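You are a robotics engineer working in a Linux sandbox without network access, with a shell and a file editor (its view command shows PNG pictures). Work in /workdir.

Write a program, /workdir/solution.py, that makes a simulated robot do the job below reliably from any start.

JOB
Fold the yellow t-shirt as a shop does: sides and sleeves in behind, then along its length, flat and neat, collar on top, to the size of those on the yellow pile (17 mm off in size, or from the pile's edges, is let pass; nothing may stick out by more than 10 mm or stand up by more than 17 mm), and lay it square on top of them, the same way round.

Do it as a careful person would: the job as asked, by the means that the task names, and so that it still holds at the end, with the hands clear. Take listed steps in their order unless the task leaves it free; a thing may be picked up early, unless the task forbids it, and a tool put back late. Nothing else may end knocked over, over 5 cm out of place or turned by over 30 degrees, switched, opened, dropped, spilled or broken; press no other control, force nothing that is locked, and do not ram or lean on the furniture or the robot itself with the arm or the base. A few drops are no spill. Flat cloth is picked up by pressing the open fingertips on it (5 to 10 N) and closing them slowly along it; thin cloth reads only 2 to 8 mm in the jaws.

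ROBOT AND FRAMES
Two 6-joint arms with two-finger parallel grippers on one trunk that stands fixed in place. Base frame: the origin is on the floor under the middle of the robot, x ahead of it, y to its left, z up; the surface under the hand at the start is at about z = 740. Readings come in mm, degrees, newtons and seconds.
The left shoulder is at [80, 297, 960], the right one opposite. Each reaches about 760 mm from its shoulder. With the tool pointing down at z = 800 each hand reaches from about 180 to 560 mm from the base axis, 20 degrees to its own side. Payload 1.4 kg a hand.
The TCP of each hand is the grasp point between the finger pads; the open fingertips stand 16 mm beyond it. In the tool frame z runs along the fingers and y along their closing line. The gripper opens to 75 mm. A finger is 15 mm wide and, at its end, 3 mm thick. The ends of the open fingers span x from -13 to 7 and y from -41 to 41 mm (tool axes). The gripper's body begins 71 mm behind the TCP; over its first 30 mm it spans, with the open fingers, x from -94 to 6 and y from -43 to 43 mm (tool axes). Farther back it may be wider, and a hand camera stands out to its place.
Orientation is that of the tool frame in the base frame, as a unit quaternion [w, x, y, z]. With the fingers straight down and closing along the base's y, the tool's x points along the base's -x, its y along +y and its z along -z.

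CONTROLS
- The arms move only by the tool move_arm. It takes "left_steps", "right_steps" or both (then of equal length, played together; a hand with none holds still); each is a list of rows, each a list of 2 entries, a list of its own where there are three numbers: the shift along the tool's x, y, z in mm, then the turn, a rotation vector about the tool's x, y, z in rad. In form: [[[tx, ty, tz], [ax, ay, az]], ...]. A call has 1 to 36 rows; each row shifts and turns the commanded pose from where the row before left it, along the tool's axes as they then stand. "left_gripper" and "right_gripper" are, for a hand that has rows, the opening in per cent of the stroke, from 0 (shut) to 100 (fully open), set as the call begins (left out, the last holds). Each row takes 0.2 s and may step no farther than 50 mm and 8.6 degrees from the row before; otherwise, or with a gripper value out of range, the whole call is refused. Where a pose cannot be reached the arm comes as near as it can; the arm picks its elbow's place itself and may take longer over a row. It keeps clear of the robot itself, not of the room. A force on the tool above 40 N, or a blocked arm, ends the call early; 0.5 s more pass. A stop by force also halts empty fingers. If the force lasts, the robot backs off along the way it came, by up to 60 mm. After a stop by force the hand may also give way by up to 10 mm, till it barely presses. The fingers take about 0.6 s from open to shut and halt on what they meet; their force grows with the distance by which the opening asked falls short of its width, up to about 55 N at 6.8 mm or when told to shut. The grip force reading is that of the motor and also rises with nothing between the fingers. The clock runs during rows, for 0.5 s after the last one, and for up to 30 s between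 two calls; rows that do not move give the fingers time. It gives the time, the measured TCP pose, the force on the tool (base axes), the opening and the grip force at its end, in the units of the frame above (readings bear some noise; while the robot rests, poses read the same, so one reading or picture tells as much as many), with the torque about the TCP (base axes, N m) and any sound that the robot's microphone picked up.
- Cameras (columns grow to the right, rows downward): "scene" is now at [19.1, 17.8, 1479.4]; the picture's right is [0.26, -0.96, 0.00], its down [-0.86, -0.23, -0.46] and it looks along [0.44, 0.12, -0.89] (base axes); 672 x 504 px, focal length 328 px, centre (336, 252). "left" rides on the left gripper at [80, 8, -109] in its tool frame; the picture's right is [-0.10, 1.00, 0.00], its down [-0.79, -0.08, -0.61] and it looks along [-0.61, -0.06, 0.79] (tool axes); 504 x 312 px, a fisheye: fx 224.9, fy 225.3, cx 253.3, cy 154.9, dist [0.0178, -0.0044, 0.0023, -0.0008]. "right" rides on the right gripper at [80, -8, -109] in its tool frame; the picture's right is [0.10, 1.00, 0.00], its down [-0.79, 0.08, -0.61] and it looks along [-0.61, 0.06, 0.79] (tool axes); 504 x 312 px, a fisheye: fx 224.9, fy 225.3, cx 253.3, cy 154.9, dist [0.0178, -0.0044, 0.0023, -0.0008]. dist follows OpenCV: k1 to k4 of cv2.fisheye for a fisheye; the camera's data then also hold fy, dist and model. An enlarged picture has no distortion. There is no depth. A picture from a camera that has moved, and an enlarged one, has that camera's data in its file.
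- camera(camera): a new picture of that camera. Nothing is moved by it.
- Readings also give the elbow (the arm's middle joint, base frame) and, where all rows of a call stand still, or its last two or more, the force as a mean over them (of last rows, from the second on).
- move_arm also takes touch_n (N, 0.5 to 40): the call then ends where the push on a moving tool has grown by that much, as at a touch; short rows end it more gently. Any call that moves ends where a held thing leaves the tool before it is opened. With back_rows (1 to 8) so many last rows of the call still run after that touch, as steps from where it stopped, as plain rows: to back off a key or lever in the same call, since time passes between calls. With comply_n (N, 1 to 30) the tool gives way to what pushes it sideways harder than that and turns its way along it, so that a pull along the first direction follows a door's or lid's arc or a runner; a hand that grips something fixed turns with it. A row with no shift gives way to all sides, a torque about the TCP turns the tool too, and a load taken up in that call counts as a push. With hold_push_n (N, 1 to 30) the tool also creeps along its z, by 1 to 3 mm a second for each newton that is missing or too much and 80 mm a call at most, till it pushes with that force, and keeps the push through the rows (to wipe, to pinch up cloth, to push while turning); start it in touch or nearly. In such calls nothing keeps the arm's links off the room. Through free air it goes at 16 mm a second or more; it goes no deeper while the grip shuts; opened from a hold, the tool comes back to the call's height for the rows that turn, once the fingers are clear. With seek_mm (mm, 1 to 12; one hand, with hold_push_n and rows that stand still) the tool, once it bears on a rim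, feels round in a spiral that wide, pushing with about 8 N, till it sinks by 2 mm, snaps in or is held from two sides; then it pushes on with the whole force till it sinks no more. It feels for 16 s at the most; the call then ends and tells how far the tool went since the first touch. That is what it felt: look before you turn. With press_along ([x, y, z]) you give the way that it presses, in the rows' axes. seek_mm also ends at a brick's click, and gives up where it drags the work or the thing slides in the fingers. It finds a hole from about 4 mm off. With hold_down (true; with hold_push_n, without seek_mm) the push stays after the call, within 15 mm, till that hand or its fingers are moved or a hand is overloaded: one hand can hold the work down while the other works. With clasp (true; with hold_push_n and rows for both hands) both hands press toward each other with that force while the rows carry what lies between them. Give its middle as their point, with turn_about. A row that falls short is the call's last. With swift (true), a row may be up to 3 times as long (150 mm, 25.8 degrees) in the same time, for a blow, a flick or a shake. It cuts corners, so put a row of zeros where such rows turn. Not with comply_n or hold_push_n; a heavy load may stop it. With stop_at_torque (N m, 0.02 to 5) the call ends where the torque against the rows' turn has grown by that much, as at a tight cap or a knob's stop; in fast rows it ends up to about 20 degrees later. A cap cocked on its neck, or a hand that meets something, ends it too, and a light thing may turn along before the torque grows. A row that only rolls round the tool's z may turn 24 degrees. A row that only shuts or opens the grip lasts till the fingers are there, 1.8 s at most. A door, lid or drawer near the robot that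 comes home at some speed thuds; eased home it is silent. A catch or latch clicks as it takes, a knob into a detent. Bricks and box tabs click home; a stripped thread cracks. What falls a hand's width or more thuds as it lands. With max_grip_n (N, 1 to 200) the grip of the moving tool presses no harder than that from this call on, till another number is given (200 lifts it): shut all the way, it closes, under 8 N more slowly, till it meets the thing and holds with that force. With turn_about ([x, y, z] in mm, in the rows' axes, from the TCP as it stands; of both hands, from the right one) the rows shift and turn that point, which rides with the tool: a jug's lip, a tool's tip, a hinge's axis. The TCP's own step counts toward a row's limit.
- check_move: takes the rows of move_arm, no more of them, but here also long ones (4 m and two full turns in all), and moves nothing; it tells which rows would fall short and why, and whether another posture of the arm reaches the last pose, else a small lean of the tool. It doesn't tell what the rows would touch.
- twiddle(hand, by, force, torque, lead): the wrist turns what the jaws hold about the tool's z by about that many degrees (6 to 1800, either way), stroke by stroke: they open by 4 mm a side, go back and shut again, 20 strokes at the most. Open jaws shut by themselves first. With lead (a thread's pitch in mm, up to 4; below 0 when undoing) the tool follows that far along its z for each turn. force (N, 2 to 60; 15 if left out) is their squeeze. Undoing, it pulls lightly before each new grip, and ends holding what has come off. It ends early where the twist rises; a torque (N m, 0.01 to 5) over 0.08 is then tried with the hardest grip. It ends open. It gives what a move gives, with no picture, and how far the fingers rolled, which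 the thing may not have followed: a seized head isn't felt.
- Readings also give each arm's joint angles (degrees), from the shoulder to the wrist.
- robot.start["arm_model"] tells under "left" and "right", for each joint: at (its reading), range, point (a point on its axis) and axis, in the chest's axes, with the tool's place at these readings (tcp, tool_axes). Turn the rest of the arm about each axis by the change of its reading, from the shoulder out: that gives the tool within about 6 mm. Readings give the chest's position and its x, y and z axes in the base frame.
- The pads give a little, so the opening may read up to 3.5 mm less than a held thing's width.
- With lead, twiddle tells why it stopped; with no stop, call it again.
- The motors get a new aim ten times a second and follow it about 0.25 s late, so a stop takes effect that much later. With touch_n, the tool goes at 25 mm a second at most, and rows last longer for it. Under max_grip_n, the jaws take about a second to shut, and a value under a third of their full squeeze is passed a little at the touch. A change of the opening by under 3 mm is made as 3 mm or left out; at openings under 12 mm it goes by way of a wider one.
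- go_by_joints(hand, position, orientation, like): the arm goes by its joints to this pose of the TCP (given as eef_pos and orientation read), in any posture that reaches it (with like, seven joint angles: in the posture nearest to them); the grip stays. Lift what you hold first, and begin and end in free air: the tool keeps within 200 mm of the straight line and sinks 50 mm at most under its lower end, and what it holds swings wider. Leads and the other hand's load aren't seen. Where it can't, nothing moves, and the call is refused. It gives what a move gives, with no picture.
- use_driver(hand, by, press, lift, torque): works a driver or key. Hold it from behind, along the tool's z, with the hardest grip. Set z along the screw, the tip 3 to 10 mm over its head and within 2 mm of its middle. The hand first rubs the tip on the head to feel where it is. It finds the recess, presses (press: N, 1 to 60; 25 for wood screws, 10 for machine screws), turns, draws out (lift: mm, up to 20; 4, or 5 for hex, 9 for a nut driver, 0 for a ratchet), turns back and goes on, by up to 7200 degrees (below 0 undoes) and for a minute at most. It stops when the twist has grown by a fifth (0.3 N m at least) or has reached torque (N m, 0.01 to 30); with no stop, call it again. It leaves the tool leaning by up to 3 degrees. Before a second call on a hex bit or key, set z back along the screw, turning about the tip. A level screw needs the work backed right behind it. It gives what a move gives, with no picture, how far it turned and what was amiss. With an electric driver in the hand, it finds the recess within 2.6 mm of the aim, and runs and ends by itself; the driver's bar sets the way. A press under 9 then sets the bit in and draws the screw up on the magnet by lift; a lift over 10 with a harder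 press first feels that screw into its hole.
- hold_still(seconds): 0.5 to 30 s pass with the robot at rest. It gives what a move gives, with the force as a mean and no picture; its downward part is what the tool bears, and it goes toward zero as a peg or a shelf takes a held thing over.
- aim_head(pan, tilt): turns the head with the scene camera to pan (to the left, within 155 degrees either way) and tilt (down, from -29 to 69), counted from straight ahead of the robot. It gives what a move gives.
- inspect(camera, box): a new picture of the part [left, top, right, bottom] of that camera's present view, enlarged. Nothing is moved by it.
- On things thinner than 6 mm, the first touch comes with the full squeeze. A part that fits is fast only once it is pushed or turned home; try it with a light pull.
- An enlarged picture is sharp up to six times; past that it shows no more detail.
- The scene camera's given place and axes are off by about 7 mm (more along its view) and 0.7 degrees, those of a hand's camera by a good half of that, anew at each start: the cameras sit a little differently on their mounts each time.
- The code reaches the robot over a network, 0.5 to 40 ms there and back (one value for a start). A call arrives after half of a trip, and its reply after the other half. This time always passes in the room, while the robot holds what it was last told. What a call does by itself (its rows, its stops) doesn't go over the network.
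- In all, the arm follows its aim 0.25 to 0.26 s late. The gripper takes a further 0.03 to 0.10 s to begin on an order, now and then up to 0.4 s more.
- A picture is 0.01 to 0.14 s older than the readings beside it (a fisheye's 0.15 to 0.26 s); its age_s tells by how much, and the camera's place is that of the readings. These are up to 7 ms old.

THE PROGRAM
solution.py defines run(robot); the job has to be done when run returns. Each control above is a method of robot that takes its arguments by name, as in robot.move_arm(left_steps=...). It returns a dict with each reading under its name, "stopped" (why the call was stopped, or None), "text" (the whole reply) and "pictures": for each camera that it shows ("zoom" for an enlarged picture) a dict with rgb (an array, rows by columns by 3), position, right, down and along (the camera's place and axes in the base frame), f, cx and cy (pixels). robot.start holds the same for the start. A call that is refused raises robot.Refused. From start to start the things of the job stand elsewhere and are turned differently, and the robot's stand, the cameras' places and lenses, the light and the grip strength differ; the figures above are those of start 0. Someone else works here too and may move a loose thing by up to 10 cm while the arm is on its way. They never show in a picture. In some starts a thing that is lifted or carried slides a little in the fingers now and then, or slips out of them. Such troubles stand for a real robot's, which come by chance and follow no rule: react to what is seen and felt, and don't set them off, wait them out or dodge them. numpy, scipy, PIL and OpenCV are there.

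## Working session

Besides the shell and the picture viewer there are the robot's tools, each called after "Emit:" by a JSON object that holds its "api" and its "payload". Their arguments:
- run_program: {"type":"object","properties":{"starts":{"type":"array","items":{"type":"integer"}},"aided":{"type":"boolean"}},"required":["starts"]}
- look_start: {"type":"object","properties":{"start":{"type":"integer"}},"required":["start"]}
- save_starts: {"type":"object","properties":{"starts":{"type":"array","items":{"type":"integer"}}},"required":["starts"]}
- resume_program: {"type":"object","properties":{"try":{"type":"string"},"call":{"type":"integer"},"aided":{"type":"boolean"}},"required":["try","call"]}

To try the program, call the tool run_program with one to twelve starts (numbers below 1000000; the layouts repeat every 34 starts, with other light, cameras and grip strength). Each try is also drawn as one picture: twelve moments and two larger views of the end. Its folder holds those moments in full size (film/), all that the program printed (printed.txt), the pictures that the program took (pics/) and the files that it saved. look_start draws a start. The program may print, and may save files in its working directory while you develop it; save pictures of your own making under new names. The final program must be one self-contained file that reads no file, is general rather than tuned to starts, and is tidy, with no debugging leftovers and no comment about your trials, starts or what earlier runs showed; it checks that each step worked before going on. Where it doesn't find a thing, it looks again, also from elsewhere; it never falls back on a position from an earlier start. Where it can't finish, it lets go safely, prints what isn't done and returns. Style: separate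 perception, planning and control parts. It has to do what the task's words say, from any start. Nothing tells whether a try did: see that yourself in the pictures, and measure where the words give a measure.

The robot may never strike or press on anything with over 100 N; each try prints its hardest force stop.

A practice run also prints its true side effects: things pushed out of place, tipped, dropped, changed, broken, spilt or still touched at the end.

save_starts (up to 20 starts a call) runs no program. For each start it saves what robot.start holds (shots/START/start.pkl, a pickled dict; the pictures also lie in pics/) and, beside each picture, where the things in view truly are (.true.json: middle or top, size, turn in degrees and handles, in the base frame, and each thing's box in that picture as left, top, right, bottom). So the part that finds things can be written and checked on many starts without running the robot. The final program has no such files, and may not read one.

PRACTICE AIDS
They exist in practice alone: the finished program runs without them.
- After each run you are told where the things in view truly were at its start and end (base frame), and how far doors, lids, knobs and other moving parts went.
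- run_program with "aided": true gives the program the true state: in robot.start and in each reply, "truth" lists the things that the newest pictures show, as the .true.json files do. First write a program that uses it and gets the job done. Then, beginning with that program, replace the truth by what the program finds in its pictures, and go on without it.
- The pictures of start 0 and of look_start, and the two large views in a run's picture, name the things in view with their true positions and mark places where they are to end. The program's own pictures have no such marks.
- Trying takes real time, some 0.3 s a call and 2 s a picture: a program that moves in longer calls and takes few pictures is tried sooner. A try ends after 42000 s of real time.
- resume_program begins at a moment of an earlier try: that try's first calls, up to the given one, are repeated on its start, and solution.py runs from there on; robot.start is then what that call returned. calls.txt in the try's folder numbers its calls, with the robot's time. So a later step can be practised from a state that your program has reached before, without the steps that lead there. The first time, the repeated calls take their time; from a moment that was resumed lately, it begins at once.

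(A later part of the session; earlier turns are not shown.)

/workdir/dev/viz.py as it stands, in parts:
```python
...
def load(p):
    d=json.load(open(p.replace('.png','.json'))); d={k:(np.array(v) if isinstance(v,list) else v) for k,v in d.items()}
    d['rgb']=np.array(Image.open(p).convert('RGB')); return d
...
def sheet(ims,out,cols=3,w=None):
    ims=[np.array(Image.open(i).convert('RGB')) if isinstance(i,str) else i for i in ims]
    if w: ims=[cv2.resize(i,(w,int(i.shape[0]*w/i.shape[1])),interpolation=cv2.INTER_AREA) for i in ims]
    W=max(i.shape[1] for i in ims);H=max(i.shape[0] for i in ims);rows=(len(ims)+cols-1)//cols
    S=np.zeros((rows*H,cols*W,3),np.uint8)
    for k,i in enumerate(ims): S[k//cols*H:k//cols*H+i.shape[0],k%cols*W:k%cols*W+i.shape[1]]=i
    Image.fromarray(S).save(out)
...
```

View /tmp/b.png

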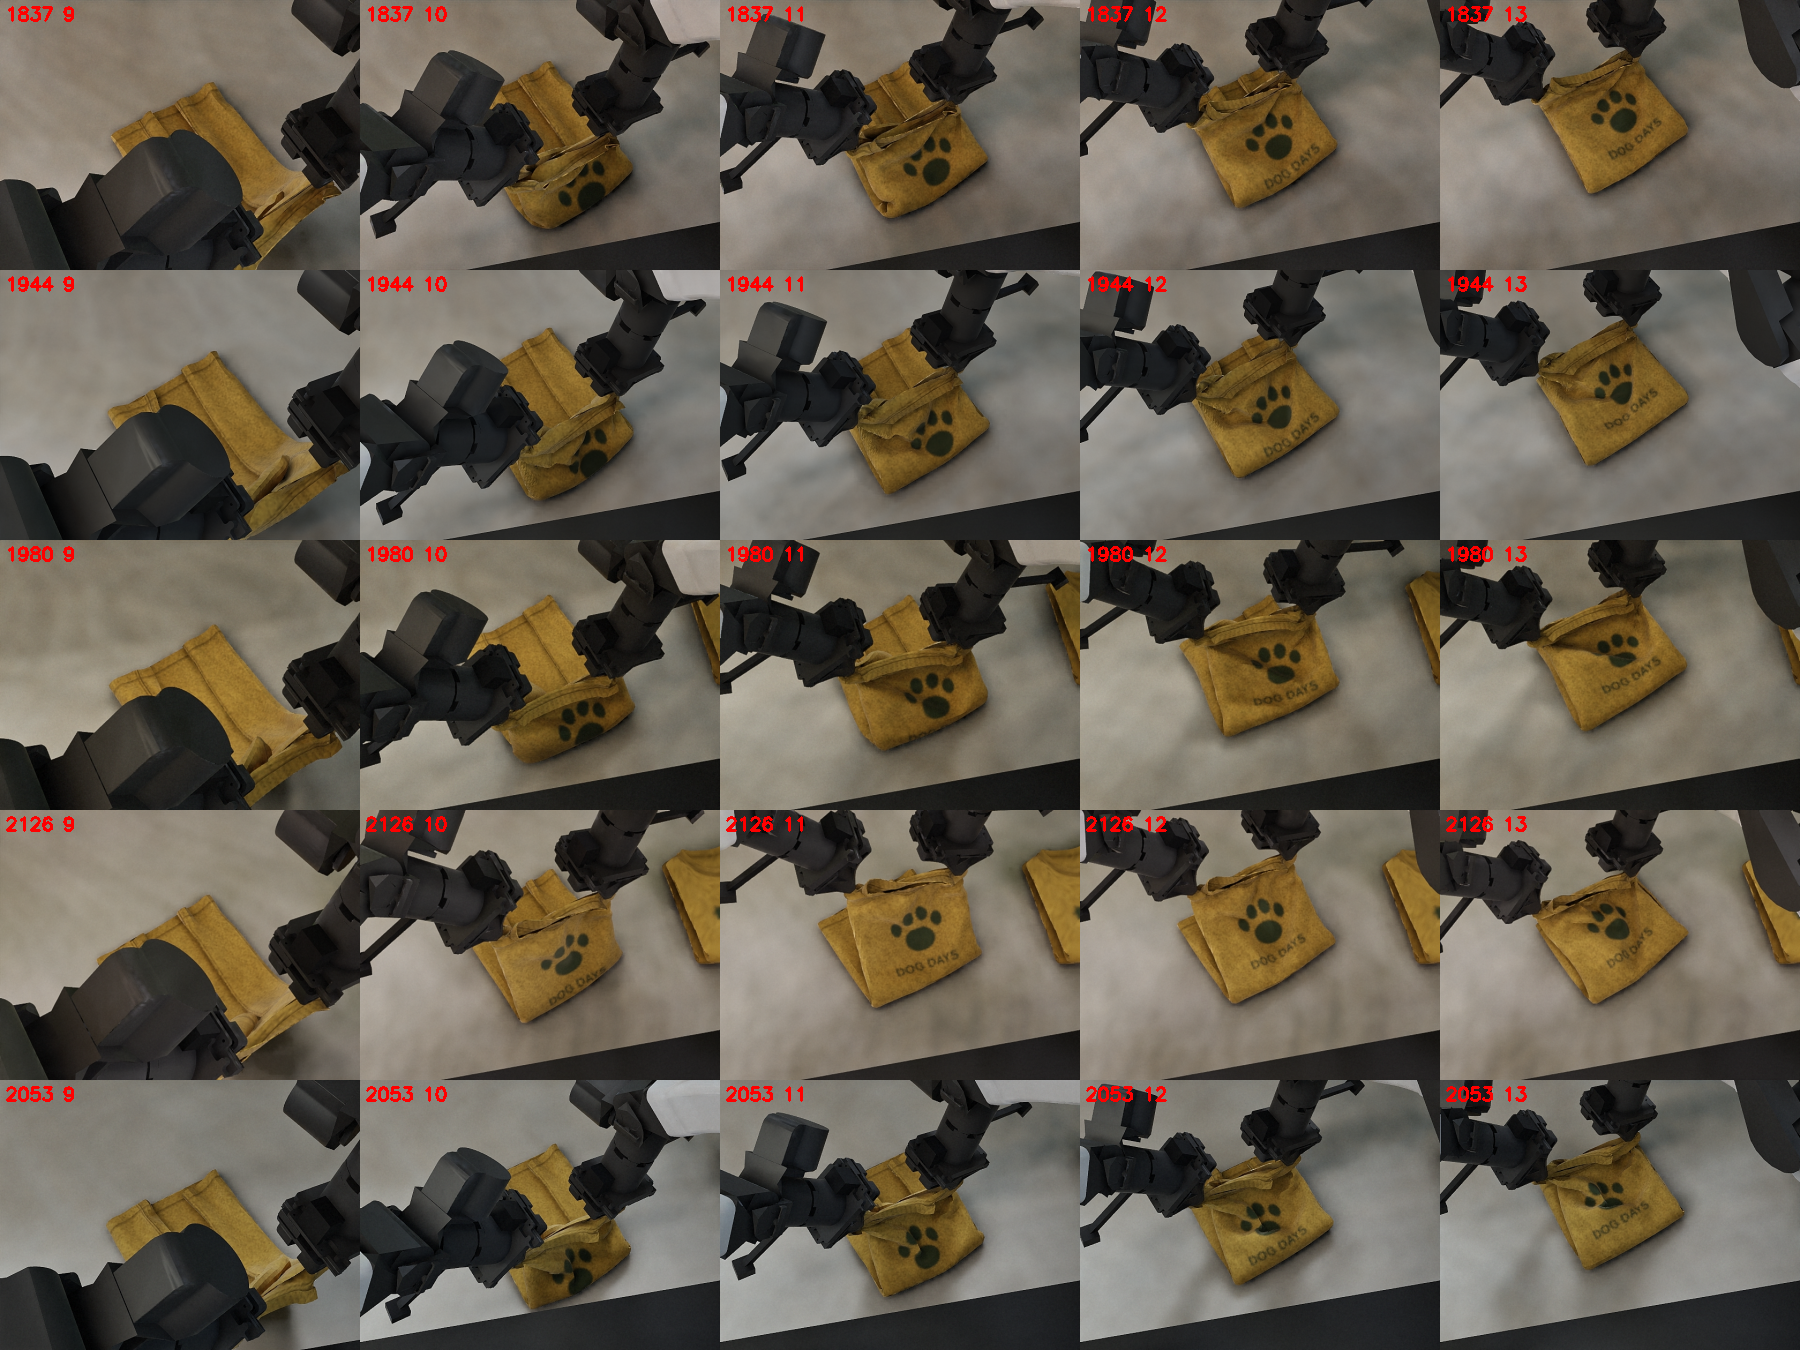

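```bash
cd /workdir/dev; cat > t55.py <<'EOF'
import sys,glob,numpy as np,cv2
from viz import sheet
from PIL import Image
ims=[]
for d in sorted(glob.glob(f'/workdir/runs/{sys.argv[1]}_start*')):
    for f in sorted(glob.glob(d+'/top_survey*.png')):
        im=np.array(Image.open(f).convert('RGB')); cv2.putText(im,d[-4:]+' '+f[-5],(5,20),0,.6,(255,255,255),2); ims.append(im)
sheet(ims,'/tmp/b.png',6)
EOF
python3 t55.py 032; grep -h -E "^(PLAN|SURVEY|NUDGE)|landed|MISSED|finish" ../runs/032_start2089/log.txt | tail -14 | cut -c1-170; echo; awk '/^folded:/{f=1} f' ../runs/032_start2017/log.txt | grep -E "^(PLAN|SURVEY|NUDGE)|landed|MISSED|finish|tip="| head -24 | cut -c1-170
```

```text
  landed {'right': (array([-5.1,  1.9, -0.2]), 5.1, 8.6)}
PLAN Tow  to [ 363.2 -460.1] 18
  landed {'right': (array([-19.8,   8. ,   0.8]), 5.4, 4.3)}
  finish off [ 1.5 -2.1] pull 1
SURVEY (array([-0.1,  4.7]), 7.010835048268547) misfit [10.5 17.3]
NUDGE side -1 at [170.  -93.1] by (array([ -0., -13.]), -4.153944014698482)
  landed {'right': (array([-9.2,  6.5,  7.9]), 5.8, 9.0)}
SURVEY (array([ 38.9, -35. ]), 4.532003704950171) misfit [45.7 43.2]
NUDGE side 1 at [50.  83.1] by (array([-40.2,  38.9]), 0.0)
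  landed {'right': (array([-4.3, -0.2,  2.1]), 6.5, 11.1)}
SURVEY (array([-26.8,  20.7]), -5.215486965692236) misfit [34.6 30.1]
NUDGE side -1 at [170.  -93.1] by (array([ 25.7, -26.6]), 0.0)
  landed {'right': (array([-10.1,  18.8,   4.9]), 4.8, 7.6)}
SURVEY (array([ 1.6, -7.2]), -5.491236861274302) misfit [ 9.7 17.1]

PLAN Slide {'corner': 1, 'at': 132.5, 'cost': 0.7, 'miss': -0.1, 'slip': array([  4.3,  -3.6, -10.4, -16.5, -21.3, -23.3]), 'bows': array([-75., -60.]), 'over': 0.0} to [
    r tip=[467.  -21.  745.2] e=[-2.9 -2.9  4.9] h/l/t=20/9/14 F=8.1 o=54.0
  landed {'right': (array([-3.8,  6.1, -5. ]), 4.8, 10.4)}
    r tip=[ 673.1 -317.1  754.3] e=[ 3.8 -2.9 -1. ] h/l/t=14/34/6 F=2.1 o=4.5
PLAN Tow  to [ 392.4 -448.2] -17
    r tip=[ 601.4 -349.3  745.3] e=[ 4.2 -3.6  0. ] h/l/t=9/19/13 F=9.1 o=54.0
  landed {'right': (array([ 4.2,  5.3, -2.6]), 4.0, 7.9)}
  MISSED ['right']
    r tip=[ 603.9 -353.3  745.5] e=[ 6.6 -7.6  0.3] h/l/t=10/20/12 F=10.8 o=53.5
  landed {'right': (array([ 6.5,  1.3, -2.3]), 3.5, 7.6)}
  MISSED ['right']
PLAN Tow  to [ 391.7 -448. ] -17
    r tip=[ 594.5 -357.6  745.7] e=[-5.8 -1.7  0.4] h/l/t=12/20/14 F=8.6 o=53.5
  landed {'right': (array([-6. ,  6.5, -3.1]), 4.8, 7.4)}
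    r tip=[ 493.3 -431.2  832.7] e=[-1.6 -1.2 -7.3] h/l/t=7/20/24 F=-0.7 o=4.8
    r tip=[ 458.  -471.4  838.7] e=[ 1.3 -4.1 -1.3] h/l/t=6/21/24 F=-0.9 o=4.8
    r tip=[ 415.7 -486.2  834.4] e=[-2.2  0.7 -5.6] h/l/t=-0/19/25 F=-0.6 o=4.8
    r tip=[ 381.1 -485.5  834.6] e=[-1.8  1.1 -5.4] h/l/t=-6/19/24 F=-0.4 o=4.8
    r tip=[ 304.4 -481.2  795. ] e=[-1.2  0.6 -3. ] h/l/t=-18/20/24 F=1.8 o=4.8
  finish off [-9.3 11.8] pull 0
    r tip=[ 304.1 -478.6  797.2] e=[-0.2  2.5 -0.8] h/l/t=-18/20/25 F=-0.5 o=4.8
SURVEY (array([ 0.5, 10.1]), -0.6686554075590152) misfit [ 1.5 11.3]
```

View /tmp/b.png

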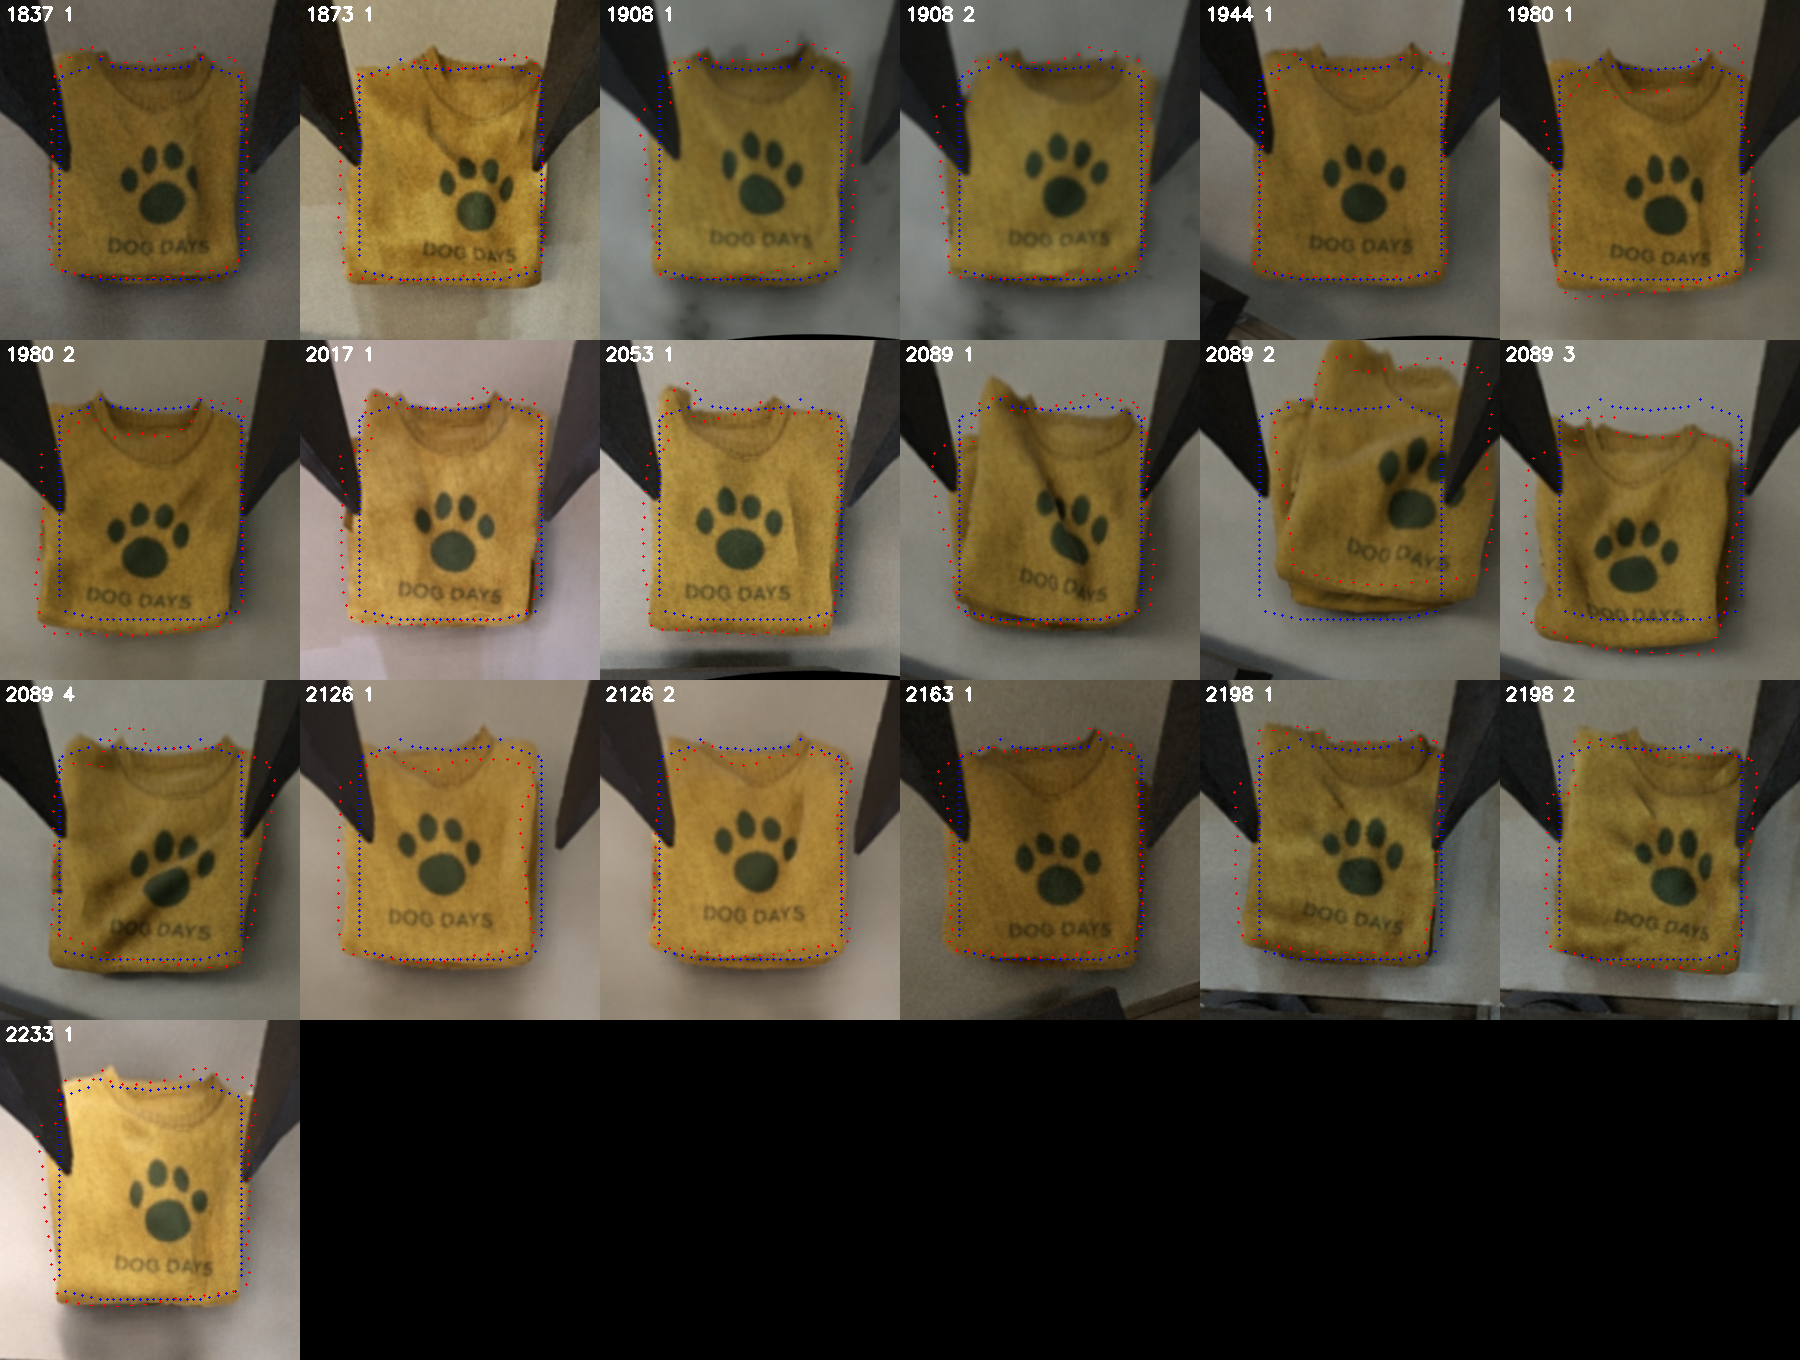

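```bash
cd /workdir/runs/032_start2089; awk '/^SURVEY/{f=1} f' log.txt | cut -c1-220 | head -50; tail -62 calls.txt | head -45 | tr '\n' ';'; ls pics | grep right.json | tr '\n' ' '; for f in $(ls pics/*right.json | tail -7); do python3 -c "
import json,sys; j=json.load(open('$f')); print('$f',{k:v for k,v in j.items() if k in('position','along','age_s')})"; done; cd ../../dev; sed -n 296,356p f4.py
```

```text
SURVEY (array([-0.1,  4.7]), 7.010835048268547) misfit [10.5 17.3]
NUDGE side -1 at [170.  -93.1] by (array([ -0., -13.]), -4.153944014698482)
[press 2 []] t=227.1 real=4063 gap=529
    r tip=[ 455.9 -514.3  793.1] e=[-4.1 -3.1  7. ] h/l/t=27/10/6 F=10.2 o=54.1
  landed {'right': (array([-9.2,  6.5,  7.9]), 5.8, 9.0)}
[laid] t=230.4 real=4163 gap=529
    r tip=[ 453.9 -523.   807.4] e=[ 1.1 -0.8  1.4] h/l/t=21/11/10 F=-0.3 o=5.8
  TRUTH top 820 centre [365, -475, 792] corners [[253, -408, 794], [290, -586, 800], [488, -542, 761], [403, -341, 780]] neck [487, -479, 783] own [[421, -382, 792], [432, -477, 790], [414, -432, 796], [338, -398, 791]]
  SLAB top ([363, -464, 771], 18, 0)
  print [ 36.7 -23.4] 3.8 score 0.68
  union [-1.  -5.2 -2.2] cost 13.9 overhang [60.7 75.1 85.4]
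SURVEY (array([ 38.9, -35. ]), 4.532003704950171) misfit [45.7 43.2]
NUDGE side 1 at [50.  83.1] by (array([-40.2,  38.9]), 0.0)
[press 2 []] t=240.6 real=4278 gap=527
    r tip=[ 323.1 -426.6  792.1] e=[-2.8  1.1  5.9] h/l/t=23/10/-5 F=9.1 o=53.4
  SLAB top ([363, -465, 771], 18, 0)
  landed {'right': (array([-4.3, -0.2,  2.1]), 6.5, 11.1)}
[laid] t=244.8 real=4409 gap=492
    r tip=[ 270.4 -409.5  799.2] e=[ 1.5 -0.6 -1.1] h/l/t=23/10/-10 F=-0.8 o=6.1
  TRUTH top 824 centre [323, -452, 793] corners [[210, -400, 784], [266, -573, 803], [453, -523, 789], [396, -343, 808]] neck [436, -428, 783] own [[370, -362, 797], [394, -451, 789], [364, -401, 800], [291, -384, 786]]
  print [-14.8  29.8] -14.1 score 0.76
  union [-4.  -9.3  4.4] cost 16.3 overhang [24.1 34.4 41.7]
SURVEY (array([-26.8,  20.7]), -5.215486965692236) misfit [34.6 30.1]
NUDGE side -1 at [170.  -93.1] by (array([ 25.7, -26.6]), 0.0)
[press 2 []] t=255.1 real=4503 gap=530
    r tip=[ 409.3 -523.9  791.3] e=[-6.  -0.3  5.2] h/l/t=13/10/6 F=11.1 o=54.1
  SLAB top ([363, -464, 771], 18, 0)
  landed {'right': (array([-10.1,  18.8,   4.9]), 4.8, 7.6)}
[laid] t=258.7 real=4591 gap=530
    r tip=[ 430.3 -523.5  803. ] e=[-6.3  0.7  0. ] h/l/t=12/10/10 F=-0.9 o=4.8
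  TRUTH top 821 centre [335, -459, 792] corners [[215, -402, 782], [273, -576, 800], [477, -541, 783], [413, -356, 806]] neck [455, -444, 783] own [[378, -361, 792], [400, -454, 790], [379, -418, 787], [294, -380, 787]]
  print [7.7 4.1] -5.4 score 0.76
  union [-2.3 -2.9  5.1] cost 16.9 overhang [18.7 32.9 37.9]
SURVEY (array([ 1.6, -7.2]), -5.491236861274302) misfit [ 9.7 17.1]
146 206.6 s move_arm;147 206.6 s inspect;148 208.2 s move_arm;149 209.8 s move_arm;150 209.8 s inspect;151 210.9 s move_arm;152 211.0 s inspect;153 212.1 s move_arm;154 212.2 s inspect;155 213.3 s move_arm;156 213.3 s inspect;157 215.2 s move_arm;158 215.2 s inspect;159 216.1 s move_arm;160 217.0 s move_arm;161 218.8 s move_arm;162 220.7 s move_arm;163 220.8 s camera;164 223.5 s move_arm;165 225.0 s move_arm;166 226.3 s move_arm;167 227.1 s move_arm;168 227.1 s inspect;169 229.1 s move_arm;170 229.1 s inspect;171 230.4 s move_arm;172 231.3 s move_arm;173 233.1 s move_arm;174 235.2 s move_arm;175 235.3 s camera;176 237.3 s move_arm;177 238.5 s move_arm;178 239.8 s move_arm;179 240.6 s move_arm;180 240.6 s inspect;181 242.6 s move_arm;182 242.6 s inspect;183 244.8 s move_arm;184 245.7 s move_arm;185 247.5 s move_arm;186 249.4 s move_arm;187 249.5 s camera;188 251.7 s move_arm;189 252.8 s move_arm;190 254.2 s move_arm;000_right.json 015_right.json 039_right.json 065_right.json 105_right.json 139_right.json 143_right.json 166_right.json 168_right.json 192_right.json 205_right.json 218_right.json 231_right.json pics/143_right.json {'position': [395.2, -134.2, 934.3], 'along': [0.4004, 0.5902, -0.7009], 'age_s': 0.211}
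pics/166_right.json {'position': [469.1, -403.3, 921.5], 'along': [0.4624, 0.6846, -0.5635], 'age_s': 0.2}
pics/168_right.json {'position': [455.9, -400.4, 955.4], 'along': [0.5203, 0.6599, -0.542], 'age_s': 0.2}
pics/192_right.json {'position': [206.5, -535.8, 1089.5], 'along': [0.5512, 0.3155, -0.7724], 'age_s': 0.194}
pics/205_right.json {'position': [207.6, -536.5, 1076.5], 'along': [0.5618, 0.303, -0.7697], 'age_s': 0.194}
pics/218_right.json {'position': [210.1, -540.5, 1088.6], 'along': [0.5483, 0.3207, -0.7724], 'age_s': 0.207}
pics/231_right.json {'position': [211.4, -539.6, 1077.2], 'along': [0.5528, 0.3201, -0.7693], 'age_s': 0.203}

    def _safest_order(self, ends):
        """Both arms together, or one after the other where that keeps them farther apart."""
        def merit(order):
            postures, least = {}, 40.0
            for hands in order:
                for share in np.linspace(0.1, 1, 10):
                    postures.update({hand: (1 - share) * self.arms[hand].q + share * ends[hand] for hand in hands})
                    least = min(least, self.gap(postures))
            return least - 5 * len(order)

        in_turn = [[(hand,), (OTHER[hand],)] for hand in ends if OTHER[hand] in ends]
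        return max([[tuple(ends)]] + in_turn, key=merit)

    def travel(self, goals, openings=None, rest=0):
        """Take the empty hands to the goals."""
        for caution in range(3):
            ends = solve_both(self.chains, goals, {hand: arm.q for hand, arm in self.arms.items() if hand not in goals},
                              caution=caution)
            order = self._safest_order({hand: ends[hand] for hand in goals})
            if all(self._arrive(self._swing({hand: ends[hand] for hand in hands}), openings, rest * (hands is order[-1]))
                   for hands in order):
                return self._aim_at(goals)
        raise Setback("an arm didn't get where it should")

    def bear(self, loads):
        """Press straight down, from where the fingertips rest."""
        for hand, load in loads.items():
            arm = self.arms[hand]
            arm.lead = np.clip(arm.bend(arm.q, load), -arm.friction(arm.q) / 2, arm.friction(arm.q) / 2)
        self.follow({hand: [self.arms[hand].q] for hand in loads}, loads=loads)

    def grip(self, openings, **options):
        """Set the jaws and leave the arms as they are."""
        self._call({hand: [[[0, 0, 0], [0, 0, 0]]] for hand in openings}, openings, **options)


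class Hands:
    """Takes cloth up, carries it and lets go of it."""

    LOAD, SQUEEZE = 7.0, 40.0

    def __init__(self, robot):
        self.robot, self.motion = robot, Motion(robot)
        self.arms, self.chains = self.motion.arms, self.motion.chains
        self.way = []      # the goals passed since the cloth was taken up

    def park(self):
        self.motion.travel(PARK)
        self.motion.settle(HANDS)

    def picture(self, hand):
        return Camera(self.robot.camera(camera=hand)["pictures"][hand])

    def hover(self, pinches):
        self.motion.travel({hand: pinch.goal.but(UP * (70 + 10 * pinch.thick)) for hand, pinch in pinches.items()},
                           {hand: pinch.opening for hand, pinch in pinches.items()}, rest=2)

    def find_bearings(self, hand, field, z):
        """Match what the hand sees with the distance field of the cloth's edge; if need be from higher up.
```

```bash
cd /workdir/dev; python3 -c "
from viz import sheet
from PIL import Image
import numpy as np,glob
fs=sorted(glob.glob('/workdir/runs/032_start2089/pics/*_right.png'))[-6:]
print(fs)
sheet([np.array(Image.open(f).convert('RGB')) for f in fs],'/tmp/b.png',3)"
```

```text
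['/workdir/runs/032_start2089/pics/166_right.png', '/workdir/runs/032_start2089/pics/168_right.png', '/workdir/runs/032_start2089/pics/192_right.png', '/workdir/runs/032_start2089/pics/205_right.png', '/workdir/runs/032_start2089/pics/218_right.png', '/workdir/runs/032_start2089/pics/231_right.png']
```

View /tmp/b.png

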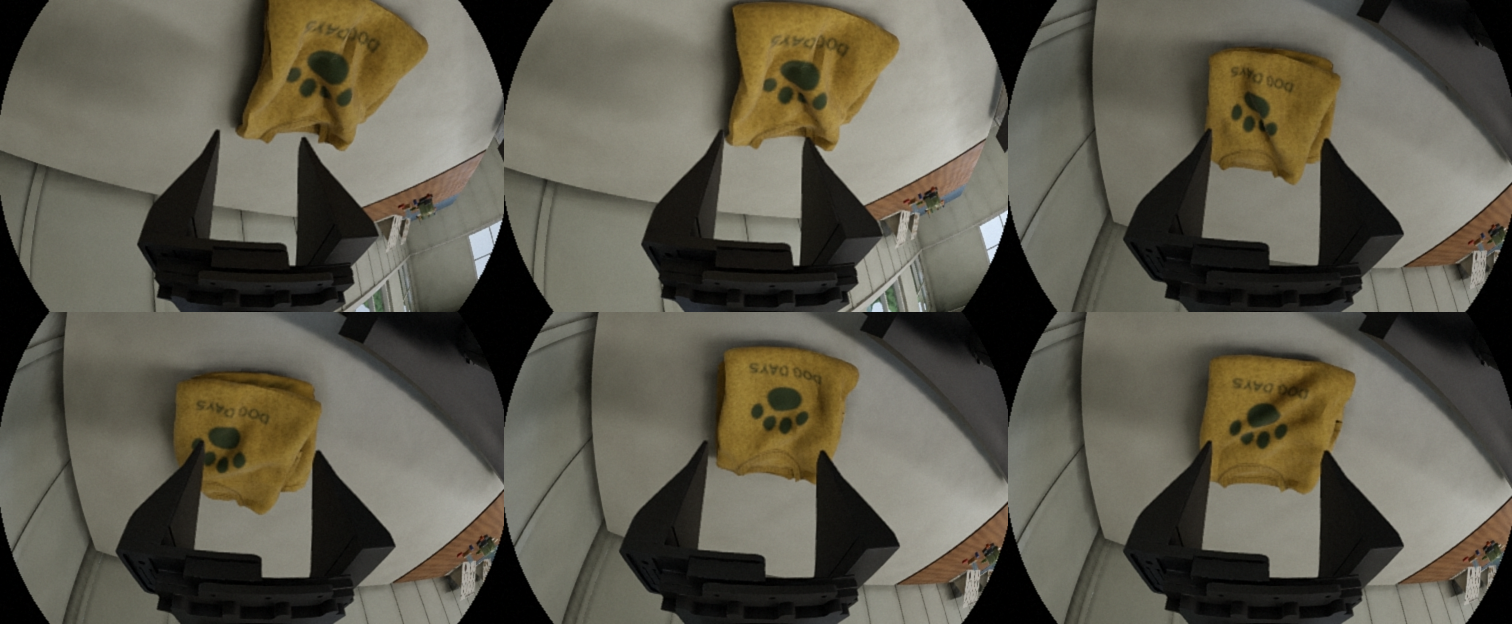

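```bash
cd /workdir/dev; cat lib.py | head -20; cat u6.py; grep -n "^class \|^def \|^    def " f1.py; sed -n '/^class Camera/,/^class Grid/p' f1.py
```

```text
import sys,os,glob,json,re,pickle
os.makedirs('/tmp/work',exist_ok=True); os.chdir('/tmp/work'); open('log.txt','w')
for _f in ('f1','f2','f3','f4','f5','dbg2'): exec(compile(open(f'/workdir/dev/{_f}.py').read(),_f+'.py','exec'))
sys.path.insert(0,'/workdir/dev')
from viz import sheet, load
def cam(f): return Camera(load(f))
def camd(d):
    c=Camera.__new__(Camera); c.__dict__.update(d); return c
def runs(run): return sorted(glob.glob(f'/workdir/runs/{run}_start*'),key=lambda p:int(p.split('start')[-1].split('_')[0]))
piles={11:(409,-442,-17),24:(532,-420,-20)}
for _s in range(34):
    _t=[x for x in json.load(open(f'/workdir/shots/{_s}/pics/000_scene.true.json'))['things'] if 'folded' in x['name']]
    if _t: _t=max(_t,key=lambda x:x['centre'][2]); piles[_s]=(*_t['centre'][:2],_t['yaw']+90)
exec(open('/workdir/dev/lib.py').read())
def keep(*a,**k): pass
def load_run(d):
    b=pickle.load(open(sorted(glob.glob(d+'/bare*.pkl'))[-1],'rb')); c=camd(b['camera']); mapped=Frame(*b['mapped'])
    view=View(c,PILE_RIM_Z); bare=GRID.distance(view.cloth&GRID.fill(mapped.put(rectangle(-25,255,120))))
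    out=[]
    for f in sorted(glob.glob(d+'/survey*.pkl')):
        s=pickle.load(open(f,'rb')); p=s['packet']; pc=camd(p['camera']); mask=np.unpackbits(p['mask'])[:GRID.xy[...,0].size].reshape(GRID.xy.shape[:2])>0
        packet=Packet(PACKET,View(pc,PACKET.z),mask,Frame(*p['frame']))
        T=s['truth']; top=T['top']; top0=b['truth']['top']; F=Frame(top0[0][:2],top0[1])
        cs=F.local(np.array(T['shirt']['corners'])[:,:2]); o=np.argsort(bearing(cs)); cs=cs[o]
        ang=np.mean([bearing(cs[1]-cs[0]),bearing(cs[2]-cs[3])])
        out.append(dict(name=d[-4:]+f[-5],camera=camd(s['camera']),packet=packet,bare=bare,guess=Frame(*s['guess']),pile=Frame(*s['pile']),
            c=F.local(np.array(T['shirt']['centre'][:2])),cv=cs[:,1].mean(),ang=ang,slab=F.local(np.array(top[0][:2])),neck=F.local(np.array(T['shirt']['neck'][:2])),cs=cs))
    return out
def fit(self,camera,bare,printed,pile,w=8,k=12,pv=7):
        rays = edge_rays(camera)
        heights = np.interp(printed.local(camera.hit(rays, PILE_TOP_Z + 12))[:, 0], (150, 215), (PRINT_HEIGHT - 2, 7))
        edge = printed.local(camera.hit(rays, PILE_TOP_Z + heights)) - FOLDED_MIDDLE
        drags=np.arange(0,25,4.0); rim=camera.hit(rays, PILE_RIM_Z)
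        to_pile = np.minimum(GRID.sample(bare, rim),GRID.sample(bare,rim+drags[:,None,None]*pile.v))
        near = np.nonzero((np.minimum(to_pile[0], GRID.sample(self.field, self.frame.put(edge + FOLDED_MIDDLE))) < 25)& (to_pile[0] > -8))[0]
        if len(near) < 100: return printed,0
        edge, to_pile = edge[near[::len(near) // 100]], to_pile[:,near[::len(near) // 100]]
        steps = np.arange(-20, 21, 2.0)
        moves = np.stack(np.meshgrid(steps, steps, steps[::2] / 2), -1).reshape(-1, 3)
        (u, v), (cos, sin) = np.moveaxis(edge - moves[:, None, :2], -1, 0), direction(moves[:, 2:])
        points = np.stack([u * cos + v * sin, v * cos - u * sin], -1)
        gaps = np.minimum(GRID.sample(self.field, self.frame.put(points + FOLDED_MIDDLE)), to_pile[:,None])
        costs = k * np.log1p((gaps / 4) ** 2).mean(-1) + ((moves / (7, pv, 4)) ** 2).sum(1) / 2 + drags[:,None]/w
        W=np.exp(costs.min() - costs)
        move = np.average(moves, 0, W.sum(0))
        return printed.moved(move[:2], move[2], FOLDED_MIDDLE), np.average(drags,0,W.sum(1))
if __name__=='__main__':
  for d in runs(sys.argv[1]):
    if d[-4:] in ('1170','1200','1413'): continue
    for s in load_run(d):
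        P=s['packet']; pr=P.find_print(s['camera'],s['guess']); place=Frame.through((P.length/2,0),s['pile'].put((110,0)),s['pile'].angle)
        o=f"{s['name']} true c {s['c'].round()} cv {s['cv']:3.0f} a {s['ang']:3.0f} slab {s['slab'][1]:3.0f} | print {offset(pr,place)[0].round()} {offset(pr,place)[1]:.0f}"
        for w in (1e-3,8,3):
            f,dr=fit(P,s['camera'],s['bare'],pr,s['pile'],w); o+=f" | {offset(f,place)[0].round()} {offset(f,place)[1]:.0f} drag {dr:.0f}"
        print(o)
19:class Setback(Exception):
25:def wrap(degrees):
29:def direction(degrees):
33:def bearing(way):
37:def rotated(point, degrees):
41:def rectangle(u0, u1, half_width):
45:def mirrored(half):
50:def along_outline(outline, spacing):
55:def signed_area(ring):
59:def outward_normals(ring, reach):
65:def line_fit(x, y):
73:class Frame:
76:    def __init__(self, origin, angle):
81:    def through(cls, point, xy, angle):
85:    def at(self, u, v):
88:    def put(self, points):
91:    def local(self, xy):
94:    def moved(self, shift, turn=0.0, about=(0, 0)):
118:class Camera:
121:    def __init__(self, picture):
130:    def moved(self, change, pivot):
137:    def _bend(self, angle):
140:    def project(self, points):
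148:    def pixels(self, xy, z):
151:    def local_rays(self, pixels):
161:    def hit(self, local_rays, z):
166:    def seen_at(self, xy, z, plane):
172:class Grid:
177:    def __init__(self):
181:    def index(self, xy):
185:    def point(self, index):
188:    def fill(self, polygon):
193:    def sample(self, image, xy):
197:    def area(self, mask):
200:    def contour(self, mask):
204:    def distance(self, mask):
215:def linear_light(rgb, blur):
221:def yellowness(rgb):
226:def brightness(rgb, blur=0.8):
230:def cloth_level(values):
240:def ink(rgb):
252:def edge_rays(camera):
271:def register(camera, field, z, prior, pivot):
283:    def gaps(move):
296:def fingertip_pixel(camera, expected):
311:class View:
314:    def __init__(self, camera, z, polygon=None):
323:    def render(self, image):
326:    def patch(self, polygon, where=True):
332:    def shows_all_of(self, mask):
336:def match_outline(evidence, outline, angles):
353:def find_pile(view, shirt):
367:    def gaps(x):
379:class Shirt:
382:    def __init__(self, stage, view, mask):
385:    def _cells(self, frame, u, v):
388:    def side_edge(self, frame, side, u_range):
394:    def end_edge(self, frame, end, v_range):
401:class SpreadShirt(Shirt):
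407:    def __init__(self, stage, view, mask, guess):
430:    def _basis(self, points):
434:    def at(self, points):
439:class FoldedShirt(Shirt):
442:    def __init__(self, stage, view, mask, guess):
461:    def side_at(self, side, u):
465:class Packet(FoldedShirt):
470:    def __init__(self, stage, view, mask, guess):
476:    def _print(self, camera, image, frame, z, margin):
481:    def find_print(self, camera, guess, reach=45, turn=24):
495:    def find_on_pile(self, camera, bare, guess):
524:class Stage:
538:def follow_edges(view, mask, rim, guess, reach, turn):
544:    def place(x):
547:    def gaps(x):
551:    def fit(x, width):
563:class Eyes:
568:    def __init__(self, robot):
572:    def close_up(self, polygon, z):
580:    def _view(self, polygon, z):
583:    def _off_pile(self):
586:    def glimpse(self, stage, guess):
592:    def _measure(self, stage, guess):
602:    def search(self, stages):
617:    def find(self, places):
625:    def measure_pile(self, packet):
635:    def check_unmoved(self, view):
644:    def follow(self, shirt, part, guess, reach, turn):
class Camera:
    """A picture with its lens and its pose in the base frame."""

    def __init__(self, picture):
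        self.rgb = picture["rgb"]
        self.position = np.array(picture["position"], float)
        axes = np.array([picture["right"], picture["down"], picture["along"]], float).T
        self.axes = Rot.from_matrix(axes).as_matrix()
        self.focal = np.array([picture["f"], picture.get("fy", picture["f"])], float)
        self.centre = np.array([picture["cx"], picture["cy"]], float) - 0.5
        self.dist = np.array(picture["dist"]) if picture.get("model") == "fisheye" else None

    def moved(self, change, pivot):
        """The camera shifted by change[:3] and turned by the rotation vector change[3:] about the pivot."""
        other, turn = copy.copy(self), Rot.from_rotvec(change[3:]).as_matrix()
        other.position = pivot + turn @ (self.position - pivot) + change[:3]
        other.axes = turn @ self.axes
        return other

    def _bend(self, angle):
        return 1 + sum(k * angle ** (2 * i + 2) for i, k in enumerate(self.dist))

    def project(self, points):
        local = (np.asarray(points, float) - self.position) @ self.axes
        if self.dist is None:
            return self.centre + self.focal * local[..., :2] / local[..., 2:]
        radius = np.linalg.norm(local[..., :2], axis=-1, keepdims=True) + 1e-9
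        angle = np.arctan2(radius, local[..., 2:])
        return self.centre + self.focal * local[..., :2] / radius * angle * self._bend(angle)

    def pixels(self, xy, z):
        return self.project(np.concatenate([xy, np.full_like(xy[..., :1], z)], -1)).astype(np.float32)

    def local_rays(self, pixels):
        flat = (np.asarray(pixels, float) - self.centre) / self.focal
        if self.dist is None:
            rays = np.concatenate([flat, np.ones_like(flat[..., :1])], -1)
            return rays / np.linalg.norm(rays, axis=-1, keepdims=True)
        angle = radius = np.linalg.norm(flat, axis=-1, keepdims=True) + 1e-9
        for _ in range(5):
            angle = radius / self._bend(angle)
        return np.concatenate([flat / radius * np.sin(angle), np.cos(angle)], -1)

    def hit(self, local_rays, z):
        """Where rays meet the level plane at height z."""
        rays = local_rays @ self.axes.T
        return self.position[:2] + rays[:, :2] * ((z - self.position[2]) / np.minimum(rays[:, 2], -0.02))[:, None]

    def seen_at(self, xy, z, plane):
        """Where points at height z appear in a view from above that is drawn for the height of the plane."""
        foot, height = self.position[:2], self.position[2]
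        return foot + (xy - foot) * (height - plane) / (height - z)


class Grid:
```

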